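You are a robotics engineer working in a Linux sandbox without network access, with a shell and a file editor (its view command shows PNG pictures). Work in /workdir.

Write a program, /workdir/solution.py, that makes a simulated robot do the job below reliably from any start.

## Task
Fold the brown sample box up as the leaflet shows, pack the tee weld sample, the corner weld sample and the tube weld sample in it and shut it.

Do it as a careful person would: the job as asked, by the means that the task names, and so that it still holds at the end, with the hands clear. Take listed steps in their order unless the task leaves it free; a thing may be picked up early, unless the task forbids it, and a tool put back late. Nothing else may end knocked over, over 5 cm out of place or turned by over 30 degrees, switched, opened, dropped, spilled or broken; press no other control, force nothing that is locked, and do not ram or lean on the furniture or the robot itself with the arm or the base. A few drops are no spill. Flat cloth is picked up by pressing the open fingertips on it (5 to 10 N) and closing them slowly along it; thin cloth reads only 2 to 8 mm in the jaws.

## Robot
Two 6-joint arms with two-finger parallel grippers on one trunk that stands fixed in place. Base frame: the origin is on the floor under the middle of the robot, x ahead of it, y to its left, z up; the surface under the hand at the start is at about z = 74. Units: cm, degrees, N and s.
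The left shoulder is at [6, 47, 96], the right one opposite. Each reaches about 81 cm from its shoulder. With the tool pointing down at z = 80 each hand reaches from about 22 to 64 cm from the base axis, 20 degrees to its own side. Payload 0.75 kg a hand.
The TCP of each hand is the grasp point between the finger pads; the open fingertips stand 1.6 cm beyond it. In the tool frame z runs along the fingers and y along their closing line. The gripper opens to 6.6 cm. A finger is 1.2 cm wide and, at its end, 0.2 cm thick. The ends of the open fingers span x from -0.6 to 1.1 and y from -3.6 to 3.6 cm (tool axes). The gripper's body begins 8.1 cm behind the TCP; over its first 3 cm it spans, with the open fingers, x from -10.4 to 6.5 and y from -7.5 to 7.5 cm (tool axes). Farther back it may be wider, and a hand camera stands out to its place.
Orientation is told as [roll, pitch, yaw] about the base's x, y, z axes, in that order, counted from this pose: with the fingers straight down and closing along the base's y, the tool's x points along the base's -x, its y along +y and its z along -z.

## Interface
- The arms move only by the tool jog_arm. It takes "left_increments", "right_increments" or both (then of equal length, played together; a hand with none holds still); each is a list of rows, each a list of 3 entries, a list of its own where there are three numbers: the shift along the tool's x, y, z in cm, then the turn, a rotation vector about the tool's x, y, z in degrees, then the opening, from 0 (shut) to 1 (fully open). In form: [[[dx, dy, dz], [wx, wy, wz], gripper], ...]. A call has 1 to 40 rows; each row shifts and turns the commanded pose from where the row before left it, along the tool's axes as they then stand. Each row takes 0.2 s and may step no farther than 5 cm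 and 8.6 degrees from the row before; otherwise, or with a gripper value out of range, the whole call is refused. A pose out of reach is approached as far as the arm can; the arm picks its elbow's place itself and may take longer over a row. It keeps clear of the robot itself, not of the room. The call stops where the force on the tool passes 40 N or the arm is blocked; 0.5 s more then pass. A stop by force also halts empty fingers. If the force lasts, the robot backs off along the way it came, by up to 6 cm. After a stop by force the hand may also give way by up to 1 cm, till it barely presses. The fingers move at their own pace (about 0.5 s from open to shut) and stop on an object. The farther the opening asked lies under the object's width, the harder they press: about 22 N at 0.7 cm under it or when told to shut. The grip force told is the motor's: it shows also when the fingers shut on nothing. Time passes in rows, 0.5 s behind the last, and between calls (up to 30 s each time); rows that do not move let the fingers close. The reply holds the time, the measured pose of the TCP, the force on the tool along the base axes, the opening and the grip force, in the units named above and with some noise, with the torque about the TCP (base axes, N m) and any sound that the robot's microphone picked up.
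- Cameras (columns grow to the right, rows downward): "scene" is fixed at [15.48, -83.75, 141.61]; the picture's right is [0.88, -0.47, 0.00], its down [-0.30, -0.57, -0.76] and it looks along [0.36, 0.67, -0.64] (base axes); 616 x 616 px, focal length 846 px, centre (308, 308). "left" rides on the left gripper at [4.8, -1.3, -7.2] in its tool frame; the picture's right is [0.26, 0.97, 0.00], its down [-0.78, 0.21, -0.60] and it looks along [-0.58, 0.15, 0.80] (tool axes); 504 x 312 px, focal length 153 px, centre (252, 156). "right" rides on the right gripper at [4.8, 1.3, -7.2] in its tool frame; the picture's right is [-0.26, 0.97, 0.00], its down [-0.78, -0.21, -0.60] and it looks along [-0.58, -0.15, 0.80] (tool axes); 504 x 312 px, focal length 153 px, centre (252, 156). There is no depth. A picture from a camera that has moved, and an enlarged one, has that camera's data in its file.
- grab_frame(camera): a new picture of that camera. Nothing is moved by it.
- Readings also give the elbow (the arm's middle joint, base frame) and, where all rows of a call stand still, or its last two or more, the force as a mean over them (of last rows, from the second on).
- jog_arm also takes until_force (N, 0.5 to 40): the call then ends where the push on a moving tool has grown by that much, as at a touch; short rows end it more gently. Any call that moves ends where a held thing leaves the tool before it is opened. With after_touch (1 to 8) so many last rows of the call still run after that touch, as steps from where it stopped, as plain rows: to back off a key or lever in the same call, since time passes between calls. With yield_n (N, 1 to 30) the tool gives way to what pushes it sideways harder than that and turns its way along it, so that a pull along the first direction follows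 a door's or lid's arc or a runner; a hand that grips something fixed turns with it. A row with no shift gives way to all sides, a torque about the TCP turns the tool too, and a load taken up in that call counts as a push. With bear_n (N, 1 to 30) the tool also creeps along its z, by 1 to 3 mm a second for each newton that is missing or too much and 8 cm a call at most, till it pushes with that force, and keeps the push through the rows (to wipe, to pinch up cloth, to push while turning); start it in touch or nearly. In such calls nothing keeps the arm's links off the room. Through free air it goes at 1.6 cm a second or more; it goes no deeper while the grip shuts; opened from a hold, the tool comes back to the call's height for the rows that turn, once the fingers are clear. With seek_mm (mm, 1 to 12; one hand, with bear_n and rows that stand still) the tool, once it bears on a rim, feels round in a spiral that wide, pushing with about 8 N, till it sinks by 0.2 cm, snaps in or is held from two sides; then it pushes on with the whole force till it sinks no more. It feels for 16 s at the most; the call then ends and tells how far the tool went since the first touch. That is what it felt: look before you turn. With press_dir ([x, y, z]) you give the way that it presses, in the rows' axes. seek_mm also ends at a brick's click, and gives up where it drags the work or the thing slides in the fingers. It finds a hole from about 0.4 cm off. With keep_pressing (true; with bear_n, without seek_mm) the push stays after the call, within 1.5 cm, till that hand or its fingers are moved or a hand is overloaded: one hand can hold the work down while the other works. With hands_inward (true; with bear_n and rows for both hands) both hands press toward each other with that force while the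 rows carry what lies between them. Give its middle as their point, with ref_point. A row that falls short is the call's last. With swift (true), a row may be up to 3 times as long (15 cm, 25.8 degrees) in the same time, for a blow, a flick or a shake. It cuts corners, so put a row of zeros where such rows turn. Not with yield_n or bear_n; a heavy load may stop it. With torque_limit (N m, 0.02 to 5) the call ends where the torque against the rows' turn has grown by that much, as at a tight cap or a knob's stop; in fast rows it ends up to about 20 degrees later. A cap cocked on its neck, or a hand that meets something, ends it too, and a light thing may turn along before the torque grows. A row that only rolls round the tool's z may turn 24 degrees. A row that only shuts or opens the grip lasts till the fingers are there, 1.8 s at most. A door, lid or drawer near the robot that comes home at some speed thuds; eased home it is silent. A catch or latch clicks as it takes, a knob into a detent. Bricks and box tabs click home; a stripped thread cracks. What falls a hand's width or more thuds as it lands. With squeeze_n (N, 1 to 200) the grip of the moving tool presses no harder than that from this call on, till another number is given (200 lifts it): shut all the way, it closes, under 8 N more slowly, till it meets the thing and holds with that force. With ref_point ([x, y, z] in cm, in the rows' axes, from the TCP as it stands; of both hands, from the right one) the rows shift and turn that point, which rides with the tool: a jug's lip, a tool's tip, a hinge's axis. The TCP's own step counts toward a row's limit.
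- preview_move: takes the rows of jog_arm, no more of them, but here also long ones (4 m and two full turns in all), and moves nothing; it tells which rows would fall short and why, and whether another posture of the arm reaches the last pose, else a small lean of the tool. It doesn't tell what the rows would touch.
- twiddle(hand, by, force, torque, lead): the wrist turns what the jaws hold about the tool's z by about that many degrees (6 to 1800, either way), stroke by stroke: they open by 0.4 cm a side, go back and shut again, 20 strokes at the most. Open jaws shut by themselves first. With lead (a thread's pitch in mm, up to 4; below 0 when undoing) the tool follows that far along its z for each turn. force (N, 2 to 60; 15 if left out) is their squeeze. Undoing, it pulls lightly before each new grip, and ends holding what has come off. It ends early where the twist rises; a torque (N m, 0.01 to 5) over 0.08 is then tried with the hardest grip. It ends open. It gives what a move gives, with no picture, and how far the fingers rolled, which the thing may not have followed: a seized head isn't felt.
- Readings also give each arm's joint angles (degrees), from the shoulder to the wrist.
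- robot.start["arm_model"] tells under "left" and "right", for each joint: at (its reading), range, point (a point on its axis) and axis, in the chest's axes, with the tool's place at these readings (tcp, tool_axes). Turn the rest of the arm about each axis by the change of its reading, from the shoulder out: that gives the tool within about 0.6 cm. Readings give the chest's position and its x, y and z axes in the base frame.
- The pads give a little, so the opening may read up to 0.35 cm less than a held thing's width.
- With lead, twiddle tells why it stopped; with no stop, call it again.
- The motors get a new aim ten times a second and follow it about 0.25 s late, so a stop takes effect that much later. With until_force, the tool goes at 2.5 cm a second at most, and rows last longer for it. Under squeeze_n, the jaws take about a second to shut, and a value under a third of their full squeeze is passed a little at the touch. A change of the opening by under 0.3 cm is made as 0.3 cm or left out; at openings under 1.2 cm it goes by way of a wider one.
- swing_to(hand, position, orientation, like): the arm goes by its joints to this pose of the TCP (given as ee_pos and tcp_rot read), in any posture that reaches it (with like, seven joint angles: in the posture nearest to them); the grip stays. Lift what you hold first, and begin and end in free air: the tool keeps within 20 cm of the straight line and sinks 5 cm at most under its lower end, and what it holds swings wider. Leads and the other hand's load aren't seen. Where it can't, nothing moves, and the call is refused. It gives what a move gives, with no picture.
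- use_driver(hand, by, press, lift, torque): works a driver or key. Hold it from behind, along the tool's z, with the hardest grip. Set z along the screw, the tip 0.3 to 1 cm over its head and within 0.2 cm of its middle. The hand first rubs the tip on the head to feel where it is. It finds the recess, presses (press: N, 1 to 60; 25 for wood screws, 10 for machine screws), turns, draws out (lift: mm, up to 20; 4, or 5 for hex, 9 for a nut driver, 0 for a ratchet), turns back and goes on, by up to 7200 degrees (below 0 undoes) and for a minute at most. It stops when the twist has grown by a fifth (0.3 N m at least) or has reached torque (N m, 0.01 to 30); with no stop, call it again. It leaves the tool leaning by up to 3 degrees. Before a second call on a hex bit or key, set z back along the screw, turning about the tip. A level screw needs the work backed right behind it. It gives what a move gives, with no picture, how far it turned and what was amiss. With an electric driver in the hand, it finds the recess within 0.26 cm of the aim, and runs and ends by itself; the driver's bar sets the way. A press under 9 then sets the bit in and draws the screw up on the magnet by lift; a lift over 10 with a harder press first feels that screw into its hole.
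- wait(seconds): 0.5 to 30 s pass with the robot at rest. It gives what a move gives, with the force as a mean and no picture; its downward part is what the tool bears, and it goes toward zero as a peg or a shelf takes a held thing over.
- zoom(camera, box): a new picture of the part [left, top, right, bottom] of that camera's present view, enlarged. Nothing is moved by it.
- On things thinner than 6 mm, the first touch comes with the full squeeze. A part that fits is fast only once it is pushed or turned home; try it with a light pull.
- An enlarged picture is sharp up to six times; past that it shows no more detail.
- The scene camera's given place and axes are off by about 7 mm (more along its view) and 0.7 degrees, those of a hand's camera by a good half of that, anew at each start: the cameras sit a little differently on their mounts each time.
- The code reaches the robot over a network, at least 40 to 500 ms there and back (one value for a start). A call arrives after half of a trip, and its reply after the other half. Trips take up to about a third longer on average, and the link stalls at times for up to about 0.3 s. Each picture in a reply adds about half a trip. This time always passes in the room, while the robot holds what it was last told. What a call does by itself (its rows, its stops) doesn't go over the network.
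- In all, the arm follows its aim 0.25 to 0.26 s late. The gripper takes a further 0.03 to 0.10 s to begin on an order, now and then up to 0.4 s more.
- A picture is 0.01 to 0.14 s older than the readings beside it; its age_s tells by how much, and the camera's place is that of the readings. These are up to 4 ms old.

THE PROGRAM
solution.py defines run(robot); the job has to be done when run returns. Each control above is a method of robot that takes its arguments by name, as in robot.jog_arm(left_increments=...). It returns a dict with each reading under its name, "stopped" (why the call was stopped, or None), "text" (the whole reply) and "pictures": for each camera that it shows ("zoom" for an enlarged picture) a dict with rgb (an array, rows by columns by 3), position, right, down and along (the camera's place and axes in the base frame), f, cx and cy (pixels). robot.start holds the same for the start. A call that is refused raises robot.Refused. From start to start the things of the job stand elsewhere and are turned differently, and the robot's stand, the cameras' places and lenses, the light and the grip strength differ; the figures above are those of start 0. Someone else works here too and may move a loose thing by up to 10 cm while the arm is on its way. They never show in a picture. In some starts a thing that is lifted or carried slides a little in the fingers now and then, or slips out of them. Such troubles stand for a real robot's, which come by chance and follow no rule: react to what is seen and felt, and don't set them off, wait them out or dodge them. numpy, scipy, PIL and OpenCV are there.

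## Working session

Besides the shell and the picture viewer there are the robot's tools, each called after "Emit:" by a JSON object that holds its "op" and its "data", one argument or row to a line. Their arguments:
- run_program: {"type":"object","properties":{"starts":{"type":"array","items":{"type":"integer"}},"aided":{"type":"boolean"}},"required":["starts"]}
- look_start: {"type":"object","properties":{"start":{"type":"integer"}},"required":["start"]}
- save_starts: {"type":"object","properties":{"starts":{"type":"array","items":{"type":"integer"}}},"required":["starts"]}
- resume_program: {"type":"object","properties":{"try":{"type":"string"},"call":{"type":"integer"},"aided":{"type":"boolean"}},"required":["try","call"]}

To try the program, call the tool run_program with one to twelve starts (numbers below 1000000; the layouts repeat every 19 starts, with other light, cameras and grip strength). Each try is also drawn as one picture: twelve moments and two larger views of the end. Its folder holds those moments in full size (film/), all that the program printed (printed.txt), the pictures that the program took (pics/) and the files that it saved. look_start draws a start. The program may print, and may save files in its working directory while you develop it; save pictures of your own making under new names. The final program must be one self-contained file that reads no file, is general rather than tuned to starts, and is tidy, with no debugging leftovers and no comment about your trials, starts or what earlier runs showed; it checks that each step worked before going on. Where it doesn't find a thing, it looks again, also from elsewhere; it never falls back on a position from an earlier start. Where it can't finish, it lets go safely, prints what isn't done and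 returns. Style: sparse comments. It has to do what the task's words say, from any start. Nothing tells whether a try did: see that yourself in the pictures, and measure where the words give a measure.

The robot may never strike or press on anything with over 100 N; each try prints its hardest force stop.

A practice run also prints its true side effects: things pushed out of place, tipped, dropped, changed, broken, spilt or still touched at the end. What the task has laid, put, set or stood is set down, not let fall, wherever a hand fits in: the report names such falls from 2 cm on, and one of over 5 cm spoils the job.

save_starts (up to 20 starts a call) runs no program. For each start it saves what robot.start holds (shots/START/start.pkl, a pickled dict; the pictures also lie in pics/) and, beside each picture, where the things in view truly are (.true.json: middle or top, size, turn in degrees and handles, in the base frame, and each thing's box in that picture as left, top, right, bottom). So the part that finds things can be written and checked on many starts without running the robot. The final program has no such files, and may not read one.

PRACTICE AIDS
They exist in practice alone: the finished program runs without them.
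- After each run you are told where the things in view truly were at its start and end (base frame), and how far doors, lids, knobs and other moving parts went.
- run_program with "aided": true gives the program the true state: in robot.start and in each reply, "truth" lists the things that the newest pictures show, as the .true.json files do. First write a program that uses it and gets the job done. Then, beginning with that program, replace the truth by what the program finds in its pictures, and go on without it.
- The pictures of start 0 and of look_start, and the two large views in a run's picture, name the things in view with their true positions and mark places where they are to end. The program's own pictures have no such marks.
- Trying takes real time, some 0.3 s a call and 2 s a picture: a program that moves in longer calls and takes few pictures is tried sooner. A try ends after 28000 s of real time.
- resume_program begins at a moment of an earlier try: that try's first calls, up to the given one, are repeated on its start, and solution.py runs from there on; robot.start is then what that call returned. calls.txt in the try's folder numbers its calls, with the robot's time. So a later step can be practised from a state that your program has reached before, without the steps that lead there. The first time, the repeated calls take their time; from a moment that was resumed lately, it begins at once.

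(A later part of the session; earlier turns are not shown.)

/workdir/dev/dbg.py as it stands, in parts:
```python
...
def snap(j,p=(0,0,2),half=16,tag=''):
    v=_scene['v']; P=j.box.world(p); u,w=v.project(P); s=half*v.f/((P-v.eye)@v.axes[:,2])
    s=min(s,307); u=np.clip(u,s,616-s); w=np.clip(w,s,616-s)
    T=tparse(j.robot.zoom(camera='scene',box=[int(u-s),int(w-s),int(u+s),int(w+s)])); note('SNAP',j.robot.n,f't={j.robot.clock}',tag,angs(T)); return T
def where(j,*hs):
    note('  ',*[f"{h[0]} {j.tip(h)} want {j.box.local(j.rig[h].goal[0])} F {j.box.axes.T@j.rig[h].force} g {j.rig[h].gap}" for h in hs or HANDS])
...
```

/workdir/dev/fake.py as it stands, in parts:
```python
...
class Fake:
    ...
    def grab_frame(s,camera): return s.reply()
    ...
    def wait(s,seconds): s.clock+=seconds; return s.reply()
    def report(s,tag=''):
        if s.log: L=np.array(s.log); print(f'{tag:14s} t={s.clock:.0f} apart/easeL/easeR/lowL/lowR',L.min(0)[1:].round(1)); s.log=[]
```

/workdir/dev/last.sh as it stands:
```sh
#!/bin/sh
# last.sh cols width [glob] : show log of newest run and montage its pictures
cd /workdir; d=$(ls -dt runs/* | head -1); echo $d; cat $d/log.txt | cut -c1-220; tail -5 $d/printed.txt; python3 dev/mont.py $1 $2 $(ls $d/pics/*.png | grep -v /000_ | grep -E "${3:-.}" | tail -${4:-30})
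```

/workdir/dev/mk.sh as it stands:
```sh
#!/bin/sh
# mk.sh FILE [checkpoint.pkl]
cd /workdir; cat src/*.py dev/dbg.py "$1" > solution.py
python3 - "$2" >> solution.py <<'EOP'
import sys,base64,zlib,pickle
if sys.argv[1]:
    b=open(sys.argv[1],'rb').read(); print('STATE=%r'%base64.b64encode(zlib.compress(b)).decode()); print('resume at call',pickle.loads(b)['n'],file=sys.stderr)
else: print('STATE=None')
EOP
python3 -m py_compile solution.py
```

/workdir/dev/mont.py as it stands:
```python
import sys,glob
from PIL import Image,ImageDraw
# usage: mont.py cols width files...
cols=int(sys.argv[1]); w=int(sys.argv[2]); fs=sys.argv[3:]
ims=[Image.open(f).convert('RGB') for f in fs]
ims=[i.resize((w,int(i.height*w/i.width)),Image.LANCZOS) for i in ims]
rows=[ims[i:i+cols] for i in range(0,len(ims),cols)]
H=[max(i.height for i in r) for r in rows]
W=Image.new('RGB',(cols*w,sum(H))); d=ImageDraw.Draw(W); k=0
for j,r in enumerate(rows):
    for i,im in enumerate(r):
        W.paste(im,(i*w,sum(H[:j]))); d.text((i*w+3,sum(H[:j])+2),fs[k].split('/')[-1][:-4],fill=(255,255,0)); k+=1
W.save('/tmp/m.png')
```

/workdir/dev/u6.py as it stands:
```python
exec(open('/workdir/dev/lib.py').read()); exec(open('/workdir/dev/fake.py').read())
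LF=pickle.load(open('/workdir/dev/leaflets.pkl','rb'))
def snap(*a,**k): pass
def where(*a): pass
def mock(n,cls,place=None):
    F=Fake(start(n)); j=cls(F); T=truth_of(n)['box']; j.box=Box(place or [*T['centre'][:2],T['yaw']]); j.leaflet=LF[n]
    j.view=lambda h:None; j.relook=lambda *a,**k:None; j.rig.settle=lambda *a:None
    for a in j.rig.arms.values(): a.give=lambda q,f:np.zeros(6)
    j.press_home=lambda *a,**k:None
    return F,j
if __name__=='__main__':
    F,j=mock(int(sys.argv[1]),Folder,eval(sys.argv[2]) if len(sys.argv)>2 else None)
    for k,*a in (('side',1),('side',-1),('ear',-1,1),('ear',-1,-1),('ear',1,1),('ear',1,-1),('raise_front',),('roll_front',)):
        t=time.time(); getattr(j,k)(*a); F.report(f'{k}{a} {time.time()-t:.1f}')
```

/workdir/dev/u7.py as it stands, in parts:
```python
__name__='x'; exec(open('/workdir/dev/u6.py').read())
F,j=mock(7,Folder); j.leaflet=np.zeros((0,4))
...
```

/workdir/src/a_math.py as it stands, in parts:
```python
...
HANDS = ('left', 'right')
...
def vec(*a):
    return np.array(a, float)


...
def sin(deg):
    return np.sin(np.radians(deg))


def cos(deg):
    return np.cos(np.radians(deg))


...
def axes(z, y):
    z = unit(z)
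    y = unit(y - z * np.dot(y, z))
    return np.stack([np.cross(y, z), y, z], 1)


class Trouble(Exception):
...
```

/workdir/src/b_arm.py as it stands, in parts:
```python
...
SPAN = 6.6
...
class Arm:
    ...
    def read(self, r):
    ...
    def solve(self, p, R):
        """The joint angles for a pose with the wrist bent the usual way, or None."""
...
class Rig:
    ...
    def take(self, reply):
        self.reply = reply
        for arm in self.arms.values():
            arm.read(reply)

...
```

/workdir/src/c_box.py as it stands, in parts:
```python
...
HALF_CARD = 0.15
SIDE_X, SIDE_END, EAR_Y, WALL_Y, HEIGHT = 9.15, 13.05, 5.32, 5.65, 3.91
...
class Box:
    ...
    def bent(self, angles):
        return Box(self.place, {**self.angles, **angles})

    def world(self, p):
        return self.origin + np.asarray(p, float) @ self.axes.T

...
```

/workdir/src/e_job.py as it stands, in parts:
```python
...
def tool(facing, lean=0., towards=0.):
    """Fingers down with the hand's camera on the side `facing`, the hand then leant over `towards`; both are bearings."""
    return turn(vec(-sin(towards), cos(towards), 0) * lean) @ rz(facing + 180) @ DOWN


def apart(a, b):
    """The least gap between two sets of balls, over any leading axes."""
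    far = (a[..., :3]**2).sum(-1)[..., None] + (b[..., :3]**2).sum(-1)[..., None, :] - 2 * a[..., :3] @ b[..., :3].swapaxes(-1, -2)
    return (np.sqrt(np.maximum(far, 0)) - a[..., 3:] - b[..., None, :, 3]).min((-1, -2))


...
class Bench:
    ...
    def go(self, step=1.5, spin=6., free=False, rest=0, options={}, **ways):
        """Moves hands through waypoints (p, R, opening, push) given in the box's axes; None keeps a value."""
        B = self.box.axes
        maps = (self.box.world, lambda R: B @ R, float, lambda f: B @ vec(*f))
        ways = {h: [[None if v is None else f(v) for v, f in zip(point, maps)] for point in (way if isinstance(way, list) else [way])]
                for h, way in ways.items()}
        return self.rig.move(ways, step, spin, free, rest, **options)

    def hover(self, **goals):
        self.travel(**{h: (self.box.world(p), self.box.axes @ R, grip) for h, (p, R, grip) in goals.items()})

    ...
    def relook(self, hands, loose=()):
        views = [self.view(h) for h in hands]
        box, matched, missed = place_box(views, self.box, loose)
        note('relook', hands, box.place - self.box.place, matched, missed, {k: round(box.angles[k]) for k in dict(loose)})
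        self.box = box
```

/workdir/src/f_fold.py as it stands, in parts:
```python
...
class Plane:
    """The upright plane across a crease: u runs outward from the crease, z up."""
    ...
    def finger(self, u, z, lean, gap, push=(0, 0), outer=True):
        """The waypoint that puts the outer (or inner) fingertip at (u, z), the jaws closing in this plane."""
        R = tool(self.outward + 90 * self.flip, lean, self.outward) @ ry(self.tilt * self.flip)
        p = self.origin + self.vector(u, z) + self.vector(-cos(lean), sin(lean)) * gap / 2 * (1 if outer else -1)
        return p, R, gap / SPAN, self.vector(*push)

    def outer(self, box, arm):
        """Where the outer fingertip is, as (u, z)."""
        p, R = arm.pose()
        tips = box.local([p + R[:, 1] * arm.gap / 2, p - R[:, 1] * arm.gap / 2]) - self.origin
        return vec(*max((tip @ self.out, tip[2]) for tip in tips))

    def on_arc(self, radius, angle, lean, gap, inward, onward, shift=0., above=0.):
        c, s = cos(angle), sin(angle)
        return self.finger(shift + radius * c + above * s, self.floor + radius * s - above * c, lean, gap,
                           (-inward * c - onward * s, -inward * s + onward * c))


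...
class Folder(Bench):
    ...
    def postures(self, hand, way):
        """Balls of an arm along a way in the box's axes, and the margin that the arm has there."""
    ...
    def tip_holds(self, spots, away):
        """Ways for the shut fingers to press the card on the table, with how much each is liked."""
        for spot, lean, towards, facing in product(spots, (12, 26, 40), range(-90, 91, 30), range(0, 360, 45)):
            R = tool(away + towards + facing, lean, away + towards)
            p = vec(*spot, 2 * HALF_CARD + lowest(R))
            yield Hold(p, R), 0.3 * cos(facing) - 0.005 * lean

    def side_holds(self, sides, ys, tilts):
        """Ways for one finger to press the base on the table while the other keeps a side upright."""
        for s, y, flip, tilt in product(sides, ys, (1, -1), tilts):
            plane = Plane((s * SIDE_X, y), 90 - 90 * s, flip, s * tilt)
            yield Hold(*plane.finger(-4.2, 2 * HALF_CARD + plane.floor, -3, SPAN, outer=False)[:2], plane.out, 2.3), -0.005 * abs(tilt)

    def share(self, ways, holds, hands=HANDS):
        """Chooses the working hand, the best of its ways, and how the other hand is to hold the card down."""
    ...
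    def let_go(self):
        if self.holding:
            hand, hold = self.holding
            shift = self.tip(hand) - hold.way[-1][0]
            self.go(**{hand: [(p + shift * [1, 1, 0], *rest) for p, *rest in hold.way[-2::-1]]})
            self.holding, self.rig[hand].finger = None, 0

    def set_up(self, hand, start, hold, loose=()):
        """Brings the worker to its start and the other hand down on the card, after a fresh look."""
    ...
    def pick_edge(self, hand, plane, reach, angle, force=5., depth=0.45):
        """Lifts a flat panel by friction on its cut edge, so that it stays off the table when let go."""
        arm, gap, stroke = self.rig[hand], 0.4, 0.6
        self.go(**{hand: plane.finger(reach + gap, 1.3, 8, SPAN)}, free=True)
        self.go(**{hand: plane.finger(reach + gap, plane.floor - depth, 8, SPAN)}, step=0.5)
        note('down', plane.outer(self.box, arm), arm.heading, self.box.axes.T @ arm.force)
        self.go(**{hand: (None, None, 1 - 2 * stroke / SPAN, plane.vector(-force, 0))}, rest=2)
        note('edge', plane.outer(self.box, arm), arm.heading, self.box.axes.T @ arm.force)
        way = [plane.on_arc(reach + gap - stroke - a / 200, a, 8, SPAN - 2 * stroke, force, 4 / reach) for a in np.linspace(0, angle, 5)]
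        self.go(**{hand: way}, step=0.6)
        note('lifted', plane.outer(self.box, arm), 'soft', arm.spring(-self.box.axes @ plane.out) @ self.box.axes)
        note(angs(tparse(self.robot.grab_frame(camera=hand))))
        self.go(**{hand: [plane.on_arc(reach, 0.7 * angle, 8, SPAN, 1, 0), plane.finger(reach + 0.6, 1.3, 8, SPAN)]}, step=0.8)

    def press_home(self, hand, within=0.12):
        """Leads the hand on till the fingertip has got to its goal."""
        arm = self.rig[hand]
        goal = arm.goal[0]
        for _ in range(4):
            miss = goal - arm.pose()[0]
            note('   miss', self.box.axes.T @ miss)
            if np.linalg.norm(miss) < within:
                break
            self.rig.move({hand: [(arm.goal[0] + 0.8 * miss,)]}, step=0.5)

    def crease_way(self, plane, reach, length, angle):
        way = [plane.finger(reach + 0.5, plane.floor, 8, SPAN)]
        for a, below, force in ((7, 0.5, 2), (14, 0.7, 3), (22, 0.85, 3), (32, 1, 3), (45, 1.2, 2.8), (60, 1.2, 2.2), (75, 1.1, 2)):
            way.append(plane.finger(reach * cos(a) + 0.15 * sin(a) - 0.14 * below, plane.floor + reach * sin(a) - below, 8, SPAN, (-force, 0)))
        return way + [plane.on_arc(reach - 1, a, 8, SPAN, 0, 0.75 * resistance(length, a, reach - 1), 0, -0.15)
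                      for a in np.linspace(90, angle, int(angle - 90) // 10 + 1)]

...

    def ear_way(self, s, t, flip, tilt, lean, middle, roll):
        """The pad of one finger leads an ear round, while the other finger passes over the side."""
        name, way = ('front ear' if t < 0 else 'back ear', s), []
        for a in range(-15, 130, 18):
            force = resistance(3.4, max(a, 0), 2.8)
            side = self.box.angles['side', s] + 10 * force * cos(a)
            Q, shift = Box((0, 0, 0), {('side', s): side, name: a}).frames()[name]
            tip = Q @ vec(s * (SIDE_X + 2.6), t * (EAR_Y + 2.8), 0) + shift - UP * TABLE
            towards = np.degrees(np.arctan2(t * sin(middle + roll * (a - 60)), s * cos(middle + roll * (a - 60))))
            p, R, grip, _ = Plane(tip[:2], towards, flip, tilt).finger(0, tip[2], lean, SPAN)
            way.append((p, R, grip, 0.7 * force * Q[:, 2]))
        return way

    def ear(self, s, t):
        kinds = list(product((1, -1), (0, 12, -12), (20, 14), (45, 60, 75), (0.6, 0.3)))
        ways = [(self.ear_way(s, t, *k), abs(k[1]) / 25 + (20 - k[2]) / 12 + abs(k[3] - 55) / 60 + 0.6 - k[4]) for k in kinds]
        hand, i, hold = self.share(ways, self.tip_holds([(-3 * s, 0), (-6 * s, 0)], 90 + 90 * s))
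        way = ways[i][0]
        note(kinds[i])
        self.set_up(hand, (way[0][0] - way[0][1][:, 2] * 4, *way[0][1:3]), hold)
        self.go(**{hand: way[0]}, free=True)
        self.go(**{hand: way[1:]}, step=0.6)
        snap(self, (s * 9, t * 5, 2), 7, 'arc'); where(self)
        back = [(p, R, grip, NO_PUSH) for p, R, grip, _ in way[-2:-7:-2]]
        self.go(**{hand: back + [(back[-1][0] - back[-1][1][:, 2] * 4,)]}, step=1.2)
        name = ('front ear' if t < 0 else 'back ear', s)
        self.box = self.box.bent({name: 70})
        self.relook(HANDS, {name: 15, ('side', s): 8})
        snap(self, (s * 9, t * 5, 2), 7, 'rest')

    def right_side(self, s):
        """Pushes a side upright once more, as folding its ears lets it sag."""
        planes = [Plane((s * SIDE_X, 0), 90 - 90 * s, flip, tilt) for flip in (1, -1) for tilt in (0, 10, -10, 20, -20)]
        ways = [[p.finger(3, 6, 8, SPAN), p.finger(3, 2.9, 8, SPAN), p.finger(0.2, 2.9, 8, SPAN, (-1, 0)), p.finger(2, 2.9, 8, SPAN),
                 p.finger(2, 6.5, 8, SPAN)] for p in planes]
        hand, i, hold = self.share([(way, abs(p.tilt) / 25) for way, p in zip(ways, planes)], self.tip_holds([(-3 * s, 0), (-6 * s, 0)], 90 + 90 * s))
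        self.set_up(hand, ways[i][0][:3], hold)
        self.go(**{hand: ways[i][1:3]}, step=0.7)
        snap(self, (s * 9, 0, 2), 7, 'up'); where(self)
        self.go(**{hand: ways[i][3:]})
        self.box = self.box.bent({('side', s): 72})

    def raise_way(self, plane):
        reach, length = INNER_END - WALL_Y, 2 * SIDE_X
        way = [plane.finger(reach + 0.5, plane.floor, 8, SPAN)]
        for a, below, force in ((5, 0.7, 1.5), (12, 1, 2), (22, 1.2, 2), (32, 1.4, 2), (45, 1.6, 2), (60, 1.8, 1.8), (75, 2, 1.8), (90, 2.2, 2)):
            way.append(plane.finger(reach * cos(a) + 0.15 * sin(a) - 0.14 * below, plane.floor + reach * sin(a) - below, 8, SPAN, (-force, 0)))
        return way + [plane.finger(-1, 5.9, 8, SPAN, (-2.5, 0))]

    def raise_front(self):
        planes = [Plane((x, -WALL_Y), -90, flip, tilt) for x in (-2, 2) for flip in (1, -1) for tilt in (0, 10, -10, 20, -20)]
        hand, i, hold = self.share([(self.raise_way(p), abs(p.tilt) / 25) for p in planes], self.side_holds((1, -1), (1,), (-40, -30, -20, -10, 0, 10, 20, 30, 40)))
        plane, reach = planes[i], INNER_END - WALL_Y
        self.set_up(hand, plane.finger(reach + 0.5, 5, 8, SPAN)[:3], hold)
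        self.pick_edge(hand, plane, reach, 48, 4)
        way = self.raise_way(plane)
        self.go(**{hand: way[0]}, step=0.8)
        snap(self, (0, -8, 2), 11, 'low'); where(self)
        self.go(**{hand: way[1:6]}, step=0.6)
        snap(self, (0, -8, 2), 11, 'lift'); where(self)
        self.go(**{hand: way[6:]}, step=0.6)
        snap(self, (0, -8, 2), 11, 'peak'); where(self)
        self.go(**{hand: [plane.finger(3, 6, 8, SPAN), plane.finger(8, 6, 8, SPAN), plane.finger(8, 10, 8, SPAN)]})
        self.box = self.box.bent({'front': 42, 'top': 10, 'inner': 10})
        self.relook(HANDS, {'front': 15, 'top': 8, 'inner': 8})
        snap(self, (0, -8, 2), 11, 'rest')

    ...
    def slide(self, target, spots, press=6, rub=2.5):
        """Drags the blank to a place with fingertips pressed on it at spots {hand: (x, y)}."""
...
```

View /tmp/m.png

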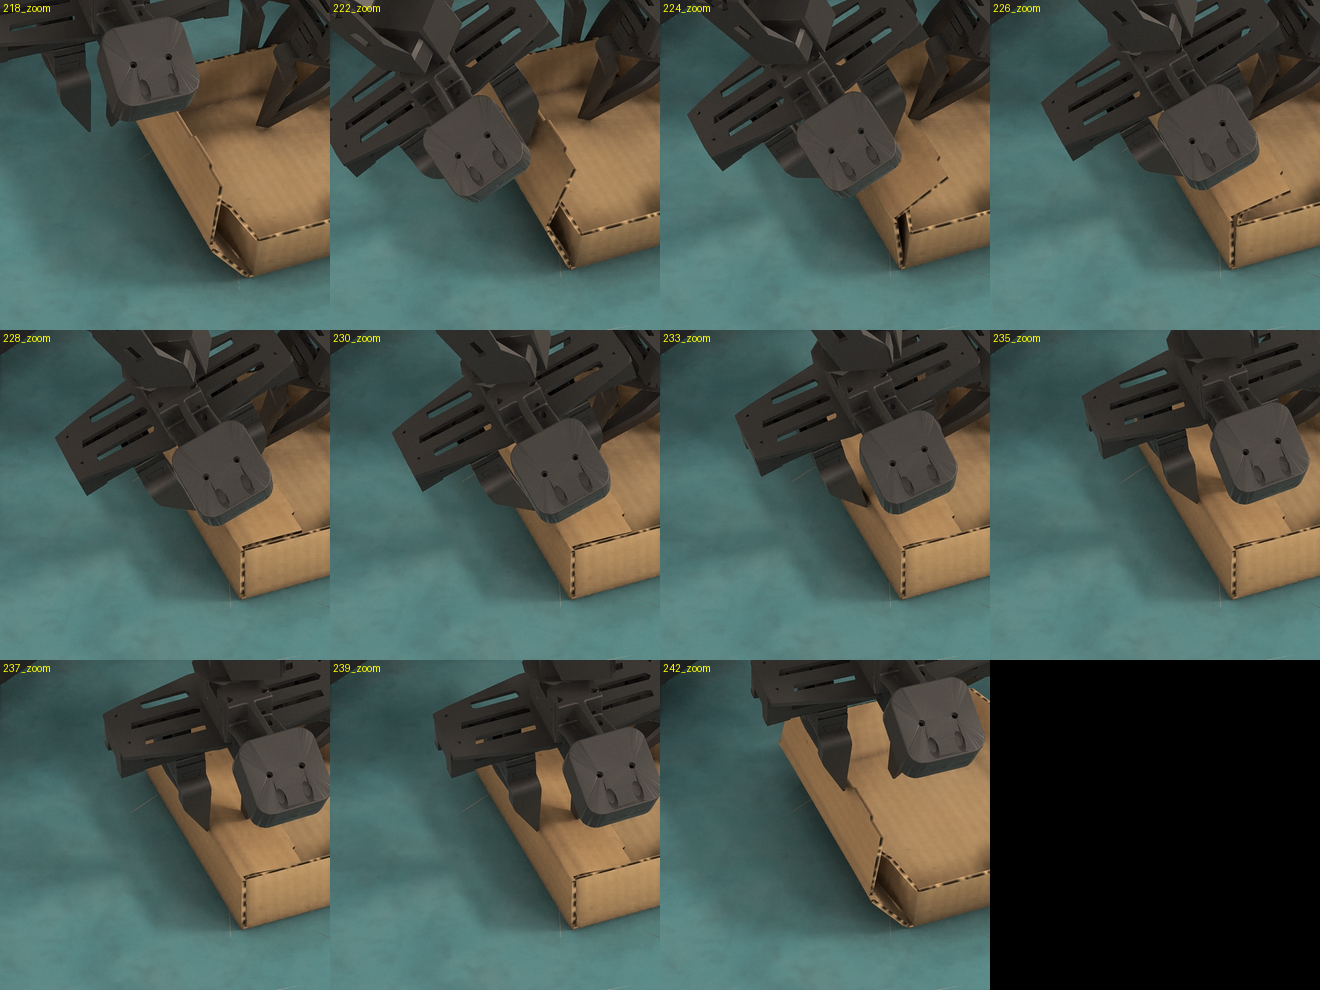

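```bash
cd /workdir
grep -h -o -E "[lr]s=1[3-9][0-9].*" runs/*/log.txt | cut -c1-90 | sort | uniq | tail -20
cat > dev/f3.py <<'E'
@guard
def run(j):
    s=1; reach=SIDE_END-SIDE_X; name=('side',s)
    planes = [Plane((s*SIDE_X,0), 90-90*s, flip, tilt) for flip in (1, -1) for tilt in (0, 10, -10, 20, -20)]
    hand, i, hold = j.share([(j.crease_way(p, reach, 10.6, 160), abs(p.tilt) / 25) for p in planes], j.tip_holds([(-3 * s, 0), (-6 * s, 0)], 90+90*s))
    plane = planes[i]
    j.set_up(hand, plane.finger(reach + 0.5, 5, 8, SPAN)[:3], hold)
    j.pick_edge(hand, plane, reach, 38)
    way = j.crease_way(plane, reach, 10.6, 130)
    j.go(**{hand: way[0]}, step=0.6)
    j.go(**{hand: way[1:]}, step=0.5)
    def arc(a,f): return plane.on_arc(reach-1, a, 8, SPAN, 0, f, 0, -0.15)
    def rest(tag):
        j.go(**{hand:[arc(120,0),arc(100,0),plane.finger(2.5,3,8,SPAN)]}); snap(j,(9,0,2),8,'rest '+tag)
        j.go(**{hand:[arc(100,0),arc(120,1)]})
    snap(j,(9,0,2),8,'130'); where(j,hand); rest('130')
    for a,f,t in ((138,3,0),(142,6,0),(148,9,0),(155,12,0),(155,12,30)):
        j.go(**{hand:[arc(130,1.5),arc(a,f)]},step=.4,rest=2)
        if t: j.rig.take(j.robot.wait(seconds=t))
        snap(j,(9,0,2),8,f'{a} {f} {t}'); where(j,hand); rest('')
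E
dev/mk.sh dev/f3.py runs/023_start8/ck_survey.pkl
```

```text
rs=130 box=[35.8, -3.6, 74.1] yaw -36.0 tilt 0
rs=131 box=[35.8, -3.6, 74.1] yaw -36.0 tilt 0
rs=138 rfe=-7 rbe=-7 box=[34.3, 3.3, 74.1] yaw -97.0 tilt 0
rs=150 rfe=-40 rbe=-40 box=[34.3, 3.3, 74.1] yaw -97.0 tilt 0resume at call 21
```

Emit:
{"op": "resume_program", "data": {
  "try": "023_start8",
  "call": 21,
  "aided": true
}}

```text
start 8: the program ran to its end; ended at 124 s after 43 calls; force stops 0; side effects: lab box is still touched; lab box right side is still touched; picture: runs/042_start8/film.png
truly, at the start (base frame, cm): brown sample box middle [36.2, -3.8, 74.1], turned -35.0 degrees; tee weld sample middle [39.6, 24.8, 75.0], turned -35.0 degrees; brown sample box inside top [36.3, -3.6, 74.3], turned -35.0 degrees; corner weld sample middle [23.7, 20.0, 75.0], turned 99.0 degrees; tube weld sample middle [62.7, -18.0, 75.0], turned 59.0 degrees; brown sample box right front ear middle [40.7, -16.5, 74.1], turned to -0.0 degrees (shut 90.0, open 0.0); brown sample box right side middle [45.2, -10.2, 74.1], turned to 0.0 degrees (shut 90.0, open 0.0); brown sample box wall top middle [30.4, -11.8, 74.1], turned to -0.0 degrees (shut 90.0, open 0.0); brown sample box front wall middle [31.7, -10.0, 74.1], turned to -0.0 degrees (shut 90.0, open 0.0); brown sample box inner wall middle [29.1, -13.7, 74.1], turned to -0.0 degrees (shut 90.0, open 0.0); brown sample box right back ear middle [49.6, -4.0, 74.1], turned to 0.0 degrees (shut 90.0, open 0.0); brown sample box left lid wing middle [36.6, 14.3, 74.1], turned to 0.0 degrees (shut 90.0, open 0.0); brown sample box left back ear middle [31.5, 8.8, 74.1], turned to 0.0 degrees (shut 90.0, open 0.0); brown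 sample box back wall middle [40.6, 2.5, 74.1], turned to -0.0 degrees (shut 90.0, open 0.0); brown sample box left front ear middle [22.6, -3.7, 74.1], turned to -0.0 degrees (shut 90.0, open 0.0); brown sample box left side middle [27.1, 2.7, 74.1], turned to 0.0 degrees (shut 90.0, open 0.0)
truly, at the end (base frame, cm): brown sample box middle [35.9, -3.7, 74.1], turned -36.0 degrees; tee weld sample middle [39.6, 24.8, 75.0], turned -35.0 degrees; brown sample box inside top [36.0, -3.5, 74.3], turned -36.0 degrees; corner weld sample middle [23.7, 20.0, 75.0], turned 99.0 degrees; tube weld sample middle [62.7, -18.0, 75.0], turned 59.0 degrees; brown sample box right side middle [42.5, -8.4, 75.8], turned to 123.6 degrees (shut 90.0, open 0.0); brown sample box left side middle [26.9, 2.9, 74.2], turned to 0.2 degrees (shut 90.0, open 0.0); brown sample box right back ear middle [47.6, -3.6, 76.6], turned to -44.3 degrees (shut 90.0, open 0.0); brown sample box left back ear middle [31.4, 9.0, 74.2], turned to 0.2 degrees (shut 90.0, open 0.0); brown sample box right front ear middle [39.5, -14.9, 76.7], turned to -44.3 degrees (shut 90.0, open 0.0); brown sample box back wall middle [40.4, 2.5, 74.1], turned to 0.2 degrees (shut 90.0, open 0.0); brown sample box left front ear middle [22.4, -3.4, 74.2], turned to 0.0 degrees (shut 90.0, open 0.0); brown sample box front wall middle [31.4, -9.8, 74.2], turned to 0.0 degrees (shut 90.0, open 0.0); brown sample box wall top middle [30.1, -11.7, 74.2], turned to -0.0 degrees (shut 90.0, open 0.0); brown sample box inner wall middle [28.8, -13.5, 74.2], turned to -0.0 degrees (shut 90.0, open 0.0); brown sample box left lid wing middle [36.5, 14.4, 74.2], turned to -0.0 degrees (shut 90.0, open 0.0)
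truly, parts that move: brown sample box right front ear turns from 90 (shut) to 0 (open) degrees: -0 at the start, -77.3 to -0 on the way, -44.3 at the end; brown sample box right side turns from 90 (shut) to 0 (open) degrees: 0 at the start, 0 to 160.1 on the way, 123.6 at the end; brown sample box wall top turns from 90 (shut) to 0 (open) degrees: -0 at the start, -0 to -0 on the way, -0 at the end; brown sample box front wall turns from 90 (shut) to 0 (open) degrees: -0 at the start, -0 to -0 on the way, 0 at the end; brown sample box inner wall turns from 90 (shut) to 0 (open) degrees: -0 at the start, -0 to -0 on the way, -0 at the end; brown sample box right back ear turns from 90 (shut) to 0 (open) degrees: 0 at the start, -77.3 to 0.1 on the way, -44.3 at the end; brown sample box left lid wing turns from 90 (shut) to 0 (open) degrees: 0 at the start, 0 to 0 on the way, -0 at the end; brown sample box left back ear turns from 90 (shut) to 0 (open) degrees: 0 at the start, 0 to 0.2 on the way, 0.2 at the end
```

```bash
cd /workdir && dev/last.sh 6 250 zoom 12
```

```text
runs/042_start8
share right 6 margin 2.68 hold [-6.    0.    0.62] [-0.32  0.56  0.77] [ 0.34  0.82 -0.45]
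relook ('left', 'right') [-0.11 -0.11 -0.12] 181 57 {}
down [4.31 0.02] [ 1.    1.    0.76  1.   -1.   -1.  ] [ 0.75 -4.77  9.5 ]
edge [3.77 0.05] [1. 1. 1. 1. 1. 1.] [11.15 -3.27  6.8 ]
lifted [3.15 2.19] soft [-0.89  0.14  0.03]
rs=33 box=[36.1, -3.7, 74.1] yaw -36.0 tilt 0
SNAP 35 t=60.3 130 rs=134 box=[36.0, -3.7, 74.1] yaw -36.0 tilt 0
   r [3.73 0.14 2.96] want [ 3.9  -0.    2.78] F [ 4.06 -2.86  4.4 ] g 6.59
SNAP 37 t=62.1 rest 130 rs=69 rfe=-1 rbe=-1 box=[36.0, -3.7, 74.1] yaw -36.0 tilt 0
SNAP 40 t=65.6 138 3 0 rs=135 rfe=-2 rbe=-2 box=[36.0, -3.7, 74.1] yaw -36.0 tilt 0
   r [4.01 0.09 2.53] want [3.63 0.   2.49] F [6.45 3.2  6.4 ] g 6.59
SNAP 42 t=67.4 rest  rs=74 rfe=-1 rbe=-1 box=[36.0, -3.7, 74.1] yaw -36.0 tilt 0
SNAP 45 t=70.9 142 6 0 rs=139 rfe=-9 rbe=-9 box=[36.0, -3.7, 74.1] yaw -36.0 tilt 0
   r [ 3.82 -0.03  2.48] want [3.5  0.   2.32] F [8.76 1.05 7.5 ] g 6.59
SNAP 47 t=73.1 rest  rs=78 rfe=-1 rbe=-1 box=[36.0, -3.7, 74.1] yaw -36.0 tilt 0
SNAP 50 t=76.7 148 9 0 rs=143 rfe=-17 rbe=-17 box=[36.0, -3.7, 74.1] yaw -36.0 tilt 0
   r [ 3.76 -0.08  2.31] want [ 3.34 -0.    2.07] F [10.42 -1.58 12.9 ] g 6.59
SNAP 52 t=79.0 rest  rs=81 rfe=-6 rbe=-6 box=[36.0, -3.7, 74.1] yaw -36.0 tilt 0
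SNAP 55 t=82.8 155 12 0 rs=148 rfe=-30 rbe=-30 box=[36.0, -3.7, 74.1] yaw -36.0 tilt 0
   r [3.45 0.11 2.19] want [ 3.19 -0.    1.75] F [10.59 -2.32 18.9 ] g 6.59
SNAP 57 t=85.2 rest  rs=85 rfe=-17 rbe=-17 box=[36.0, -3.7, 74.1] yaw -36.0 tilt 0
SNAP 61 t=119.8 155 12 30 rs=160 rfe=-77 rbe=-77 box=[35.9, -3.7, 74.1] yaw -36.0 tilt 0
   r [2.98 0.   1.72] want [ 3.19 -0.    1.75] F [ 9.69  0.61 12.2 ] g 6.59
SNAP 63 t=122.2 rest  rs=96 rfe=-44 rbe=-44 box=[35.9, -3.7, 74.1] yaw -36.0 tilt 0
```

```bash
cd /workdir
python3 - <<'E'
s=open('src/f_fold.py').read()
s=s.replace('''        note('down', plane.outer(self.box, arm), arm.heading, self.box.axes.T @ arm.force)
''','''        table = plane.outer(self.box, arm)[1]
''').replace('''        note('edge', plane.outer(self.box, arm), arm.heading, self.box.axes.T @ arm.force)
''','''        note('table', table, 'edge', plane.outer(self.box, arm))
''').replace('''plane.finger(reach + 0.6, 1.3, 8, SPAN)]}, step=0.8)
''','''plane.finger(reach + 0.6, 1.3, 8, SPAN)]}, step=0.8)
        return table
''')
a=s.index("    def press_home"); b=s.index("    def ear_way")
s=s[:a]+'''    def side_way(self, plane):
        reach = SIDE_END - SIDE_X
        way = [plane.finger(reach + 0.5, plane.floor, 8, SPAN)]
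        for a, below, force in ((7, 0.5, 2), (14, 0.7, 3), (22, 0.85, 3), (32, 1, 3), (45, 1.2, 2.8), (60, 1.2, 2.2), (75, 1.1, 2)):
            way.append(plane.finger(reach * cos(a) + 0.15 * sin(a) - 0.14 * below, plane.floor + reach * sin(a) - below, 8, SPAN, (-force, 0)))
        return way + [plane.on_arc(2.9, a, 8, SPAN, 0, force, 0, -0.15) for a, force in ((90, 2), (105, 2), (120, 2), (135, 2.5), (150, 4))]

    def side(self, s, peak=150):
        """Folds a side well past upright and holds it there a while, so that it springs back to upright."""
        name, reach = ('side', s), SIDE_END - SIDE_X
        planes = [Plane((s * SIDE_X, 0), 90 - 90 * s, flip, tilt) for flip in (1, -1) for tilt in (0, 10, -10, 20, -20)]
        hand, i, hold = self.share([(self.side_way(p), abs(p.tilt) / 25) for p in planes], self.tip_holds([(-3 * s, 0), (-6 * s, 0)], 90 + 90 * s))
        plane = planes[i]
        self.set_up(hand, plane.finger(reach + 0.5, 5, 8, SPAN)[:3], hold)
        table = self.pick_edge(hand, plane, reach, 38)
        way = self.side_way(plane)
        self.go(**{hand: way[0]}, step=0.6)
        self.go(**{hand: way[1:]}, step=0.5)
        for force in (6, 8, 10, 12, 14, 14, 14):
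            u, z = plane.outer(self.box, self.rig[hand])
            angle = np.degrees(np.arctan2(z - table - HALF_CARD, u))
            note('  angle', angle, angs(tparse(self.robot.grab_frame(camera=hand))))
            if angle > peak - 2:
                break
            self.go(**{hand: plane.on_arc(2.9, peak, 8, SPAN, 0, force, 0, -0.15)}, rest=3)
        self.go(**{hand: plane.on_arc(2.9, peak, 8, SPAN, 0, 3, 0, -0.15)})
        self.rig.take(self.robot.wait(seconds=15))
        snap(self, (s * 9, 0, 2), 8, 'peak'); where(self)
        self.go(**{hand: [plane.on_arc(3, a, 8, SPAN, 0, 0, 0, -0.15) for a in (130, 110, 90)] + [plane.finger(2, z, 8, SPAN) for z in (3.5, 7)]})
        self.box = self.box.bent({name: 88, ('front ear', s): -20, ('back ear', s): -20})
        self.relook(HANDS, {name: 10, ('front ear', s): 15, ('back ear', s): 15})
        snap(self, (s * 9, 0, 2), 8, 'rest')

'''+s[b:]
s=s.replace("for a in range(-15, 130, 18):","for a in np.linspace(self.box.angles[name] - 18, 132, 10):")
s=s.replace("way[-2:-7:-2]]","way[-2:-7:-2]]")
a=s.index("    def right_side"); b=s.index("    def raise_way")
s=s[:a]+'''    def right_sides(self):
        """Pushes both sides upright once more, as the other folds let them sag."""
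        best = (0,)
        for s in (1, -1):
            options = {}
            for hand, t in zip(HANDS, (s, -s)):
                options[hand] = []
                for facing, lean, towards in product(range(0, 360, 45), (15, 30), (-45, 0, 45)):
                    R = tool(facing, lean, 90 - 90 * t + towards)
                    way = [(vec(t * (SIDE_X + u), 0, z), R, 0, (-t * force, 0, 0)) for u, z, force in ((3, 6, 0), (3, 3, 0), (0, 3, 1), (2.5, 3, 0), (2.5, 7, 0))]
                    balls, margin = self.postures(hand, way[1:3])
                    if margin > 0:
                        turned = np.abs(self.rig[hand].solve(self.box.world(way[0][0]), self.box.axes @ R) - self.rig[hand].q).max()
                        options[hand].append((min(margin, 3) - turned / 200 - abs(sin(facing)) * -0.3 - (lean == 15) * 0.3, way, balls))
            for left, right in product(*[sorted(options[h], key=lambda o: -o[0])[:8] for h in HANDS]):
                best = max(best, (9 + left[0] + right[0] + min(apart(left[2], right[2]) - 4, 0) * 5, left[1], right[1]), key=lambda b: b[0])
        if len(best) == 1:
            raise Trouble('the hands cannot get at both sides')
        ways = dict(zip(HANDS, best[1:]))
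        self.let_go()
        self.hover(**{h: way[0][:3] for h, way in ways.items()})
        self.go(**{h: way[1] for h, way in ways.items()}, free=True)
        self.go(**{h: way[2] for h, way in ways.items()}, step=0.6)
        snap(self, (0, 0, 2), 14, 'up'); where(self)
        self.go(**{h: way[3:] for h, way in ways.items()})
        self.box = self.box.bent({('side', s): 87 for s in (1, -1)})
        self.relook(HANDS, {('side', s): 8 for s in (1, -1)})

'''+s[b:]
s=s.replace("self.side_holds((1, -1), (1,), (-40, -30, -20, -10, 0, 10, 20, 30, 40)))","self.tip_holds([(-2, 4), (2, 4), (-5, 3), (5, 3)], 90))")
open('src/f_fold.py','w').write(s)
E
cat > dev/f3.py <<'E'
@guard
def run(j):
    j.side(1); j.side(-1); save(j,'sides')
    j.ear(-1,1); j.ear(-1,-1); j.ear(1,1); j.ear(1,-1); save(j,'ears')
    j.let_go(); j.slide(vec(41,-1,-32),{'left':(-4,3),'right':(5,-2)}); save(j,'slid')
    j.raise_front(); save(j,'raised')
    j.right_sides(); snap(j); save(j,'righted')
E
cat > /tmp/t.py <<'E'
exec(open('/workdir/dev/u6.py').read().split("if __name__")[0])
def angs(*a): return ''
def tparse(*a): return ''
def save(j,n): F.report(n)
def guard(f): return f
_n=note
def note(*a):
    if a[0] in ('share',): _n(*a)
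F,j=mock(8,Folder,eval(sys.argv[2]) if len(sys.argv)>2 else None)
exec(open(sys.argv[1]).read()); run(j)
E
python3 /tmp/t.py dev/f3.py && dev/mk.sh dev/f3.py runs/023_start8/ck_survey.pkl
```

```text
share right 6 margin 2.8971676985948296 hold [-6.    0.    0.62] [-0.32  0.56  0.77] [ 0.34  0.82 -0.45]
share left 0 margin 1.8274697110843852 hold [3.   0.   0.62] [ 0.56 -0.32  0.77] [ 0.82  0.34 -0.45]
sides          t=83 apart/easeL/easeR/lowL/lowR [ 1.8 14.6 11.5  3.7  3.9]
share left 2 margin 1.8274697110843852 hold [3.   0.   0.62] [ 0.56 -0.32  0.77] [ 0.82  0.34 -0.45]
share left 54 margin 2.0114536178095994 hold [3.   0.   0.52] [ 0.44 -0.    0.9 ] [ 0.64 -0.71 -0.31]
share right 54 margin 0.8888089163230006 hold [-6.    0.    0.52] [-0.22  0.38  0.9 ] [-0.45  0.78 -0.44]
share right 38 margin 2.8353920212257213 hold [-3.    0.    0.62] [0.   0.64 0.77] [ 0.    0.77 -0.64]
ears           t=149 apart/easeL/easeR/lowL/lowR [ 1.7 14.3  3.5  2.9  3.6]Traceback (most recent call last):
  File "/tmp/t.py", line 10, in <module>
    exec(open(sys.argv[1]).read()); run(j)
                                    ~~~^^^
  File "<string>", line 5, in run
  File "/workdir/src/f_fold.py", line 326, in slide
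    snap(self, tag='up'); note(self.box.place)
                          ~~~~^^^^^^^^^^^^^^^^
  File "/tmp/t.py", line 8, in note
    if a[0] in ('share',): _n(*a)
       ^^^^^^^^^^^^^^^^^^
ValueError: The truth value of an array with more than one element is ambiguous. Use a.any() or a.all()
```

```bash
cd /workdir && sed -i "s/if a\[0\] in ('share',)/if isinstance(a[0],str) and a[0] in ('share',)/" /tmp/t.py && cp /tmp/t.py dev/mock.py && python3 dev/mock.py dev/f3.py | tail -4 && dev/mk.sh dev/f3.py runs/023_start8/ck_survey.pkl
```

```text
slid           t=164 apart/easeL/easeR/lowL/lowR [ 1.9 14.  14.7  2.9  6.6]
share right 15 margin 2.2442306463412303 hold [2.   4.   0.62] [-0.32  0.56  0.77] [ 0.34  0.82 -0.45]
raised         t=192 apart/easeL/easeR/lowL/lowR [ 2.1 16.7 21.6  3.8  7.4]
righted        t=201 apart/easeL/easeR/lowL/lowR [ 6.3 16.4 12.   3.8  7.5]resume at call 21
```

Emit:
{"op": "resume_program", "data": {
  "try": "023_start8",
  "call": 21,
  "aided": true
}}

```text
start 8: the program ran to its end; ended at 261 s after 137 calls; force stops 0; side effects: none; picture: runs/043_start8/film.png
truly, at the start (base frame, cm): brown sample box middle [36.2, -3.8, 74.1], turned -35.0 degrees; tee weld sample middle [39.6, 24.8, 75.0], turned -35.0 degrees; brown sample box inside top [36.3, -3.6, 74.3], turned -35.0 degrees; corner weld sample middle [23.7, 20.0, 75.0], turned 99.0 degrees; tube weld sample middle [62.7, -18.0, 75.0], turned 59.0 degrees; brown sample box right front ear middle [40.7, -16.5, 74.1], turned to -0.0 degrees (shut 90.0, open 0.0); brown sample box right side middle [45.2, -10.2, 74.1], turned to 0.0 degrees (shut 90.0, open 0.0); brown sample box wall top middle [30.4, -11.8, 74.1], turned to -0.0 degrees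 (shut 90.0, open 0.0); brown sample box front wall middle [31.7, -10.0, 74.1], turned to -0.0 degrees (shut 90.0, open 0.0); brown sample box inner wall middle [29.1, -13.7, 74.1], turned to -0.0 degrees (shut 90.0, open 0.0); brown sample box right back ear middle [49.6, -4.0, 74.1], turned to 0.0 degrees (shut 90.0, open 0.0); brown sample box left lid wing middle [36.6, 14.3, 74.1], turned to 0.0 degrees (shut 90.0, open 0.0); brown sample box left back ear middle [31.5, 8.8, 74.1], turned to 0.0 degrees (shut 90.0, open 0.0); brown sample box back wall middle [40.6, 2.5, 74.1], turned to -0.0 degrees (shut 90.0, open 0.0); brown sample box left front ear middle [22.6, -3.7, 74.1], turned to -0.0 degrees (shut 90.0, open 0.0); brown sample box left side middle [27.1, 2.7, 74.1], turned to 0.0 degrees (shut 90.0, open 0.0)
truly, at the end (base frame, cm): brown sample box middle [39.5, 0.7, 74.1], turned -38.0 degrees; tee weld sample middle [39.5, 25.0, 75.0], turned -36.0 degrees; brown sample box inside top [39.6, 0.8, 74.3], turned -38.0 degrees; corner weld sample middle [23.7, 20.0, 75.0], turned 99.0 degrees; tube weld sample middle [62.7, -18.0, 75.0], turned 59.0 degrees; brown sample box right side middle [47.1, -5.2, 76.1], turned to 77.4 degrees (shut 90.0, open 0.0); brown sample box left side middle [30.8, 7.5, 74.5], turned to 8.8 degrees (shut 90.0, open 0.0); brown sample box left front ear middle [26.0, 1.4, 74.4], turned to -0.0 degrees (shut 90.0, open 0.0); brown sample box right front ear middle [41.6, -8.5, 76.5], turned to 72.9 degrees (shut 90.0, open 0.0); brown sample box right back ear middle [48.9, 0.6, 76.5], turned to 80.6 degrees (shut 90.0, open 0.0); brown sample box left back ear middle [35.4, 13.4, 74.5], turned to 0.1 degrees (shut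 90.0, open 0.0); brown sample box front wall middle [35.2, -4.9, 75.5], turned to 42.6 degrees (shut 90.0, open 0.0); brown sample box wall top middle [34.1, -6.2, 77.0], turned to 1.4 degrees (shut 90.0, open 0.0); brown sample box inner wall middle [33.2, -7.5, 78.6], turned to 1.4 degrees (shut 90.0, open 0.0); brown sample box back wall middle [44.2, 6.7, 74.2], turned to 0.0 degrees (shut 90.0, open 0.0); brown sample box right lid wing middle [56.7, 6.3, 74.2], turned to 0.1 degrees (shut 90.0, open 0.0)
truly, parts that move: brown sample box right front ear turns from 90 (shut) to 0 (open) degrees: -0 at the start, -49.8 to 133.5 on the way, 72.9 at the end; brown sample box right side turns from 90 (shut) to 0 (open) degrees: 0 at the start, 0 to 151.5 on the way, 77.4 at the end; brown sample box wall top turns from 90 (shut) to 0 (open) degrees: -0 at the start, -0.4 to 11.5 on the way, 1.4 at the end; brown sample box front wall turns from 90 (shut) to 0 (open) degrees: -0 at the start, -0 to 93.1 on the way, 42.6 at the end; brown sample box inner wall turns from 90 (shut) to 0 (open) degrees: -0 at the start, -0.1 to 9.9 on the way, 1.4 at the end; brown sample box right back ear turns from 90 (shut) to 0 (open) degrees: 0 at the start, -49.7 to 157.5 on the way, 80.6 at the end; brown sample box left lid wing turns from 90 (shut) to 0 (open) degrees: 0 at the start, 0 to 0 on the way, 0 at the end; brown sample box left back ear turns from 90 (shut) to 0 (open) degrees: 0 at the start, 0 to 0.1 on the way, 0.1 at the end
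```

```bash
cd /workdir && dev/last.sh 6 250 zoom 24 | grep -v '^   l'
```

```text
runs/043_start8
share right 6 margin 2.9 hold [-6.    0.    0.62] [-0.32  0.56  0.77] [ 0.34  0.82 -0.45]
relook ('left', 'right') [-0.11 -0.11 -0.13] 176 56 {}
table 0.01 edge [3.81 0.06]
lifted [3.15 2.23] soft [-0.89  0.14  0.03]
rs=35 box=[36.1, -3.7, 74.1] yaw -36.0 tilt 0
  angle 138.9 rs=140 rfe=-9 rbe=-9 box=[36.1, -3.7, 74.1] yaw -36.0 tilt 0
  angle 144.0 rs=144 rfe=-22 rbe=-22 box=[36.1, -3.7, 74.1] yaw -36.0 tilt 0
  angle 146.43 rs=147 rfe=-28 rbe=-28 box=[36.1, -3.7, 74.1] yaw -36.0 tilt 0
  angle 148.88 rs=150 rfe=-39 rbe=-39 box=[36.1, -3.7, 74.1] yaw -36.0 tilt 0
SNAP 44 t=82.2 peak rs=151 rfe=-48 rbe=-48 box=[36.0, -3.7, 74.1] yaw -36.0 tilt 0
relook ('left', 'right') [-0.07  0.19 -0.31] 120 25 {('side', 1): 90, ('front ear', 1): -27, ('back ear', 1): -26}
SNAP 48 t=84.6 rest rs=90 rfe=-25 rbe=-25 box=[36.0, -3.7, 74.1] yaw -36.0 tilt 0
share left 0 margin 1.76 hold [3.   0.   0.62] [ 0.56 -0.32  0.77] [ 0.82  0.34 -0.45]
relook ('left', 'right') [-0.25  0.13 -0.08] 202 24 {}
table 0.07 edge [4.06 0.06]
lifted [3.48 1.2 ] soft [0.35 0.26 0.09]
ls=17 rs=90 rfe=-25 rbe=-25 box=[36.0, -3.9, 74.1] yaw -36.0 tilt 0
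  angle 164.67 ls=9 rs=90 rfe=-25 rbe=-25 fw=1 box=[36.6, -4.7, 74.1] yaw -35.0 tilt 0
SNAP 66 t=127.7 peak ls=9 rs=90 rfe=-25 rbe=-25 fw=1 box=[36.6, -4.7, 74.1] yaw -35.0 tilt 0
relook ('left', 'right') [ 0.34 -1.1   0.08] 127 155 {('side', -1): 90, ('front ear', -1): -20, ('back ear', -1): -12}
SNAP 70 t=130.1 rest ls=9 rs=90 rfe=-25 rbe=-25 fw=1 box=[36.6, -4.7, 74.1] yaw -35.0 tilt 0
CHECKPOINT sides call 70 t 130.1
share left 2 margin 1.76 hold [3.   0.   0.62] [ 0.56 -0.32  0.77] [ 0.82  0.34 -0.45]
(1, 0, 20, 60, 0.6)
relook ['left'] [ 0.1  -0.02  0.45] 105 44 {}
SNAP 75 t=139.0 arc ls=9 rs=90 rfe=-25 rbe=-25 fw=1 box=[36.6, -4.7, 74.1] yaw -35.0 tilt 0
relook ('left', 'right') [ 0.3  -0.09  1.23] 156 67 {('back ear', -1): 69, ('side', -1): 90}
SNAP 79 t=142.6 rest ls=9 rs=90 rfe=-25 rbe=-25 box=[36.6, -4.7, 74.1] yaw -35.0 tilt 0
share left 54 margin 1.96 hold [3.   0.   0.52] [ 0.44 -0.    0.9 ] [ 0.64 -0.71 -0.31]
(-1, 12, 14, 45, 0.6)
relook ('left', 'right') [-0.13 -0.31  0.45] 55 108 {}
SNAP 88 t=160.3 arc ls=9 rs=90 rfe=-25 rbe=-25 box=[36.6, -4.7, 74.1] yaw -35.0 tilt 0
relook ('left', 'right') [-0.29 -0.31 -0.42] 46 80 {('front ear', -1): 70, ('side', -1): 90}
SNAP 92 t=164.0 rest ls=9 rs=90 rfe=-25 rbe=-25 box=[36.6, -4.7, 74.1] yaw -35.0 tilt 0
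share right 19 margin 2.43 hold [-3.    0.    0.52] [-0.38 -0.22  0.9 ] [-0.2  -0.93 -0.31]
(1, 12, 14, 45, 0.3)
relook ('left', 'right') [ 0.55  0.75 -0.9 ] 148 82 {}
SNAP 101 t=182.3 arc ls=9 rs=77 rfe=-25 rbe=158 box=[36.4, -4.8, 74.1] yaw -35.0 tilt 0
relook ('left', 'right') [-0.23 -0.06 -0.16] 103 44 {('back ear', 1): 69, ('side', 1): 79}
SNAP 105 t=185.3 rest ls=9 rs=77 rbe=81 box=[36.4, -4.8, 74.1] yaw -35.0 tilt 0
share right 62 margin 2.49 hold [-3.    0.    0.52] [-0.38 -0.22  0.9 ] [-0.2  -0.93 -0.31]
(-1, -12, 20, 60, 0.6)
relook ['right'] [-0.02 -0.19 -0.26] 130 33 {}
SNAP 110 t=196.0 arc ls=9 rs=65 rfe=134 rbe=81 box=[36.4, -4.7, 74.1] yaw -35.0 tilt 0
relook ('left', 'right') [-0.03  0.08  0.01] 107 13 {('front ear', 1): 71, ('side', 1): 78}
SNAP 114 t=199.6 rest ls=9 rs=76 rfe=69 rbe=81 box=[36.4, -4.7, 74.1] yaw -35.0 tilt 0
CHECKPOINT ears call 114 t 199.6
SNAP 119 t=210.0 down ls=9 rs=76 rfe=69 rbe=81 box=[36.3, -4.7, 74.1] yaw -35.0 tilt 0
SNAP 121 t=214.2 slid ls=9 rs=76 rfe=68 rbe=81 box=[41.7, 0.0, 74.1] yaw -35.0 tilt 0
{'left': array([-0.77, -0.92,  0.  ]), 'right': array([-0.34,  0.27,  0.  ])}
{'left': array([-0.82, -0.94,  0.  ]), 'right': array([-0.39,  0.24,  0.  ])}
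{'left': array([-0.91, -0.71,  0.  ]), 'right': array([-0.39,  0.4 ,  0.  ])}
relook ('left', 'right') [-0.25 -0.9  -3.18] 145 32 {}
SNAP 128 t=220.1 up ls=9 rs=76 rfe=68 rbe=81 box=[41.0, -1.4, 74.1] yaw -35.0 tilt 0
[ 40.75  -1.9  -35.18]
CHECKPOINT slid call 128 t 220.1
share right 15 margin 2.24 hold [2.   4.   0.62] [-0.32  0.56  0.77] [ 0.34  0.82 -0.45]
relook ('left', 'right') [-0.17 -0.1   0.05] 84 53 {}
table -0.05 edge [ 7.92 -0.04]
lifted [5.53 5.42] soft [-0.06  0.21  0.09]
ls=9 rs=76 rfe=68 rbe=81 fw=32 wt=12 iw=10 box=[41.0, -1.1, 74.1] yaw -35.0 tilt 0
SNAP 141 t=240.0 low ls=9 rs=76 rfe=68 rbe=81 fw=10 box=[41.0, -1.1, 74.1] yaw -35.0 tilt 0
SNAP 143 t=243.4 lift ls=9 rs=76 rfe=68 rbe=81 fw=23 wt=8 iw=7 box=[41.0, -1.0, 74.1] yaw -35.0 tilt 0
SNAP 145 t=247.1 peak ls=9 rs=74 rfe=100 rbe=81 fw=93 wt=6 iw=4 box=[41.1, -1.0, 74.1] yaw -35.0 tilt 0
relook ('left', 'right') [0.19 0.35 0.37] 101 17 {'front': 43, 'top': 4, 'inner': 6}
SNAP 149 t=249.9 rest ls=9 rs=74 rfe=71 rbe=81 fw=45 wt=1 iw=2 box=[41.1, -0.9, 74.1] yaw -35.0 tilt 0
CHECKPOINT raised call 149 t 249.9
SNAP 154 t=258.1 up ls=9 rs=77 rfe=73 rbe=81 fw=43 wt=1 iw=1 box=[39.6, 0.7, 74.1] yaw -38.0 tilt 0
relook ('left', 'right') [0.15 1.04 1.53] 14 226 {('side', 1): 87, ('side', -1): 93}
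SNAP 158 t=260.0  ls=9 rs=77 rfe=73 rbe=81 fw=43 wt=1 iw=1 box=[39.5, 0.7, 74.1] yaw -38.0 tilt 0
CHECKPOINT righted call 158 t 260.0
```

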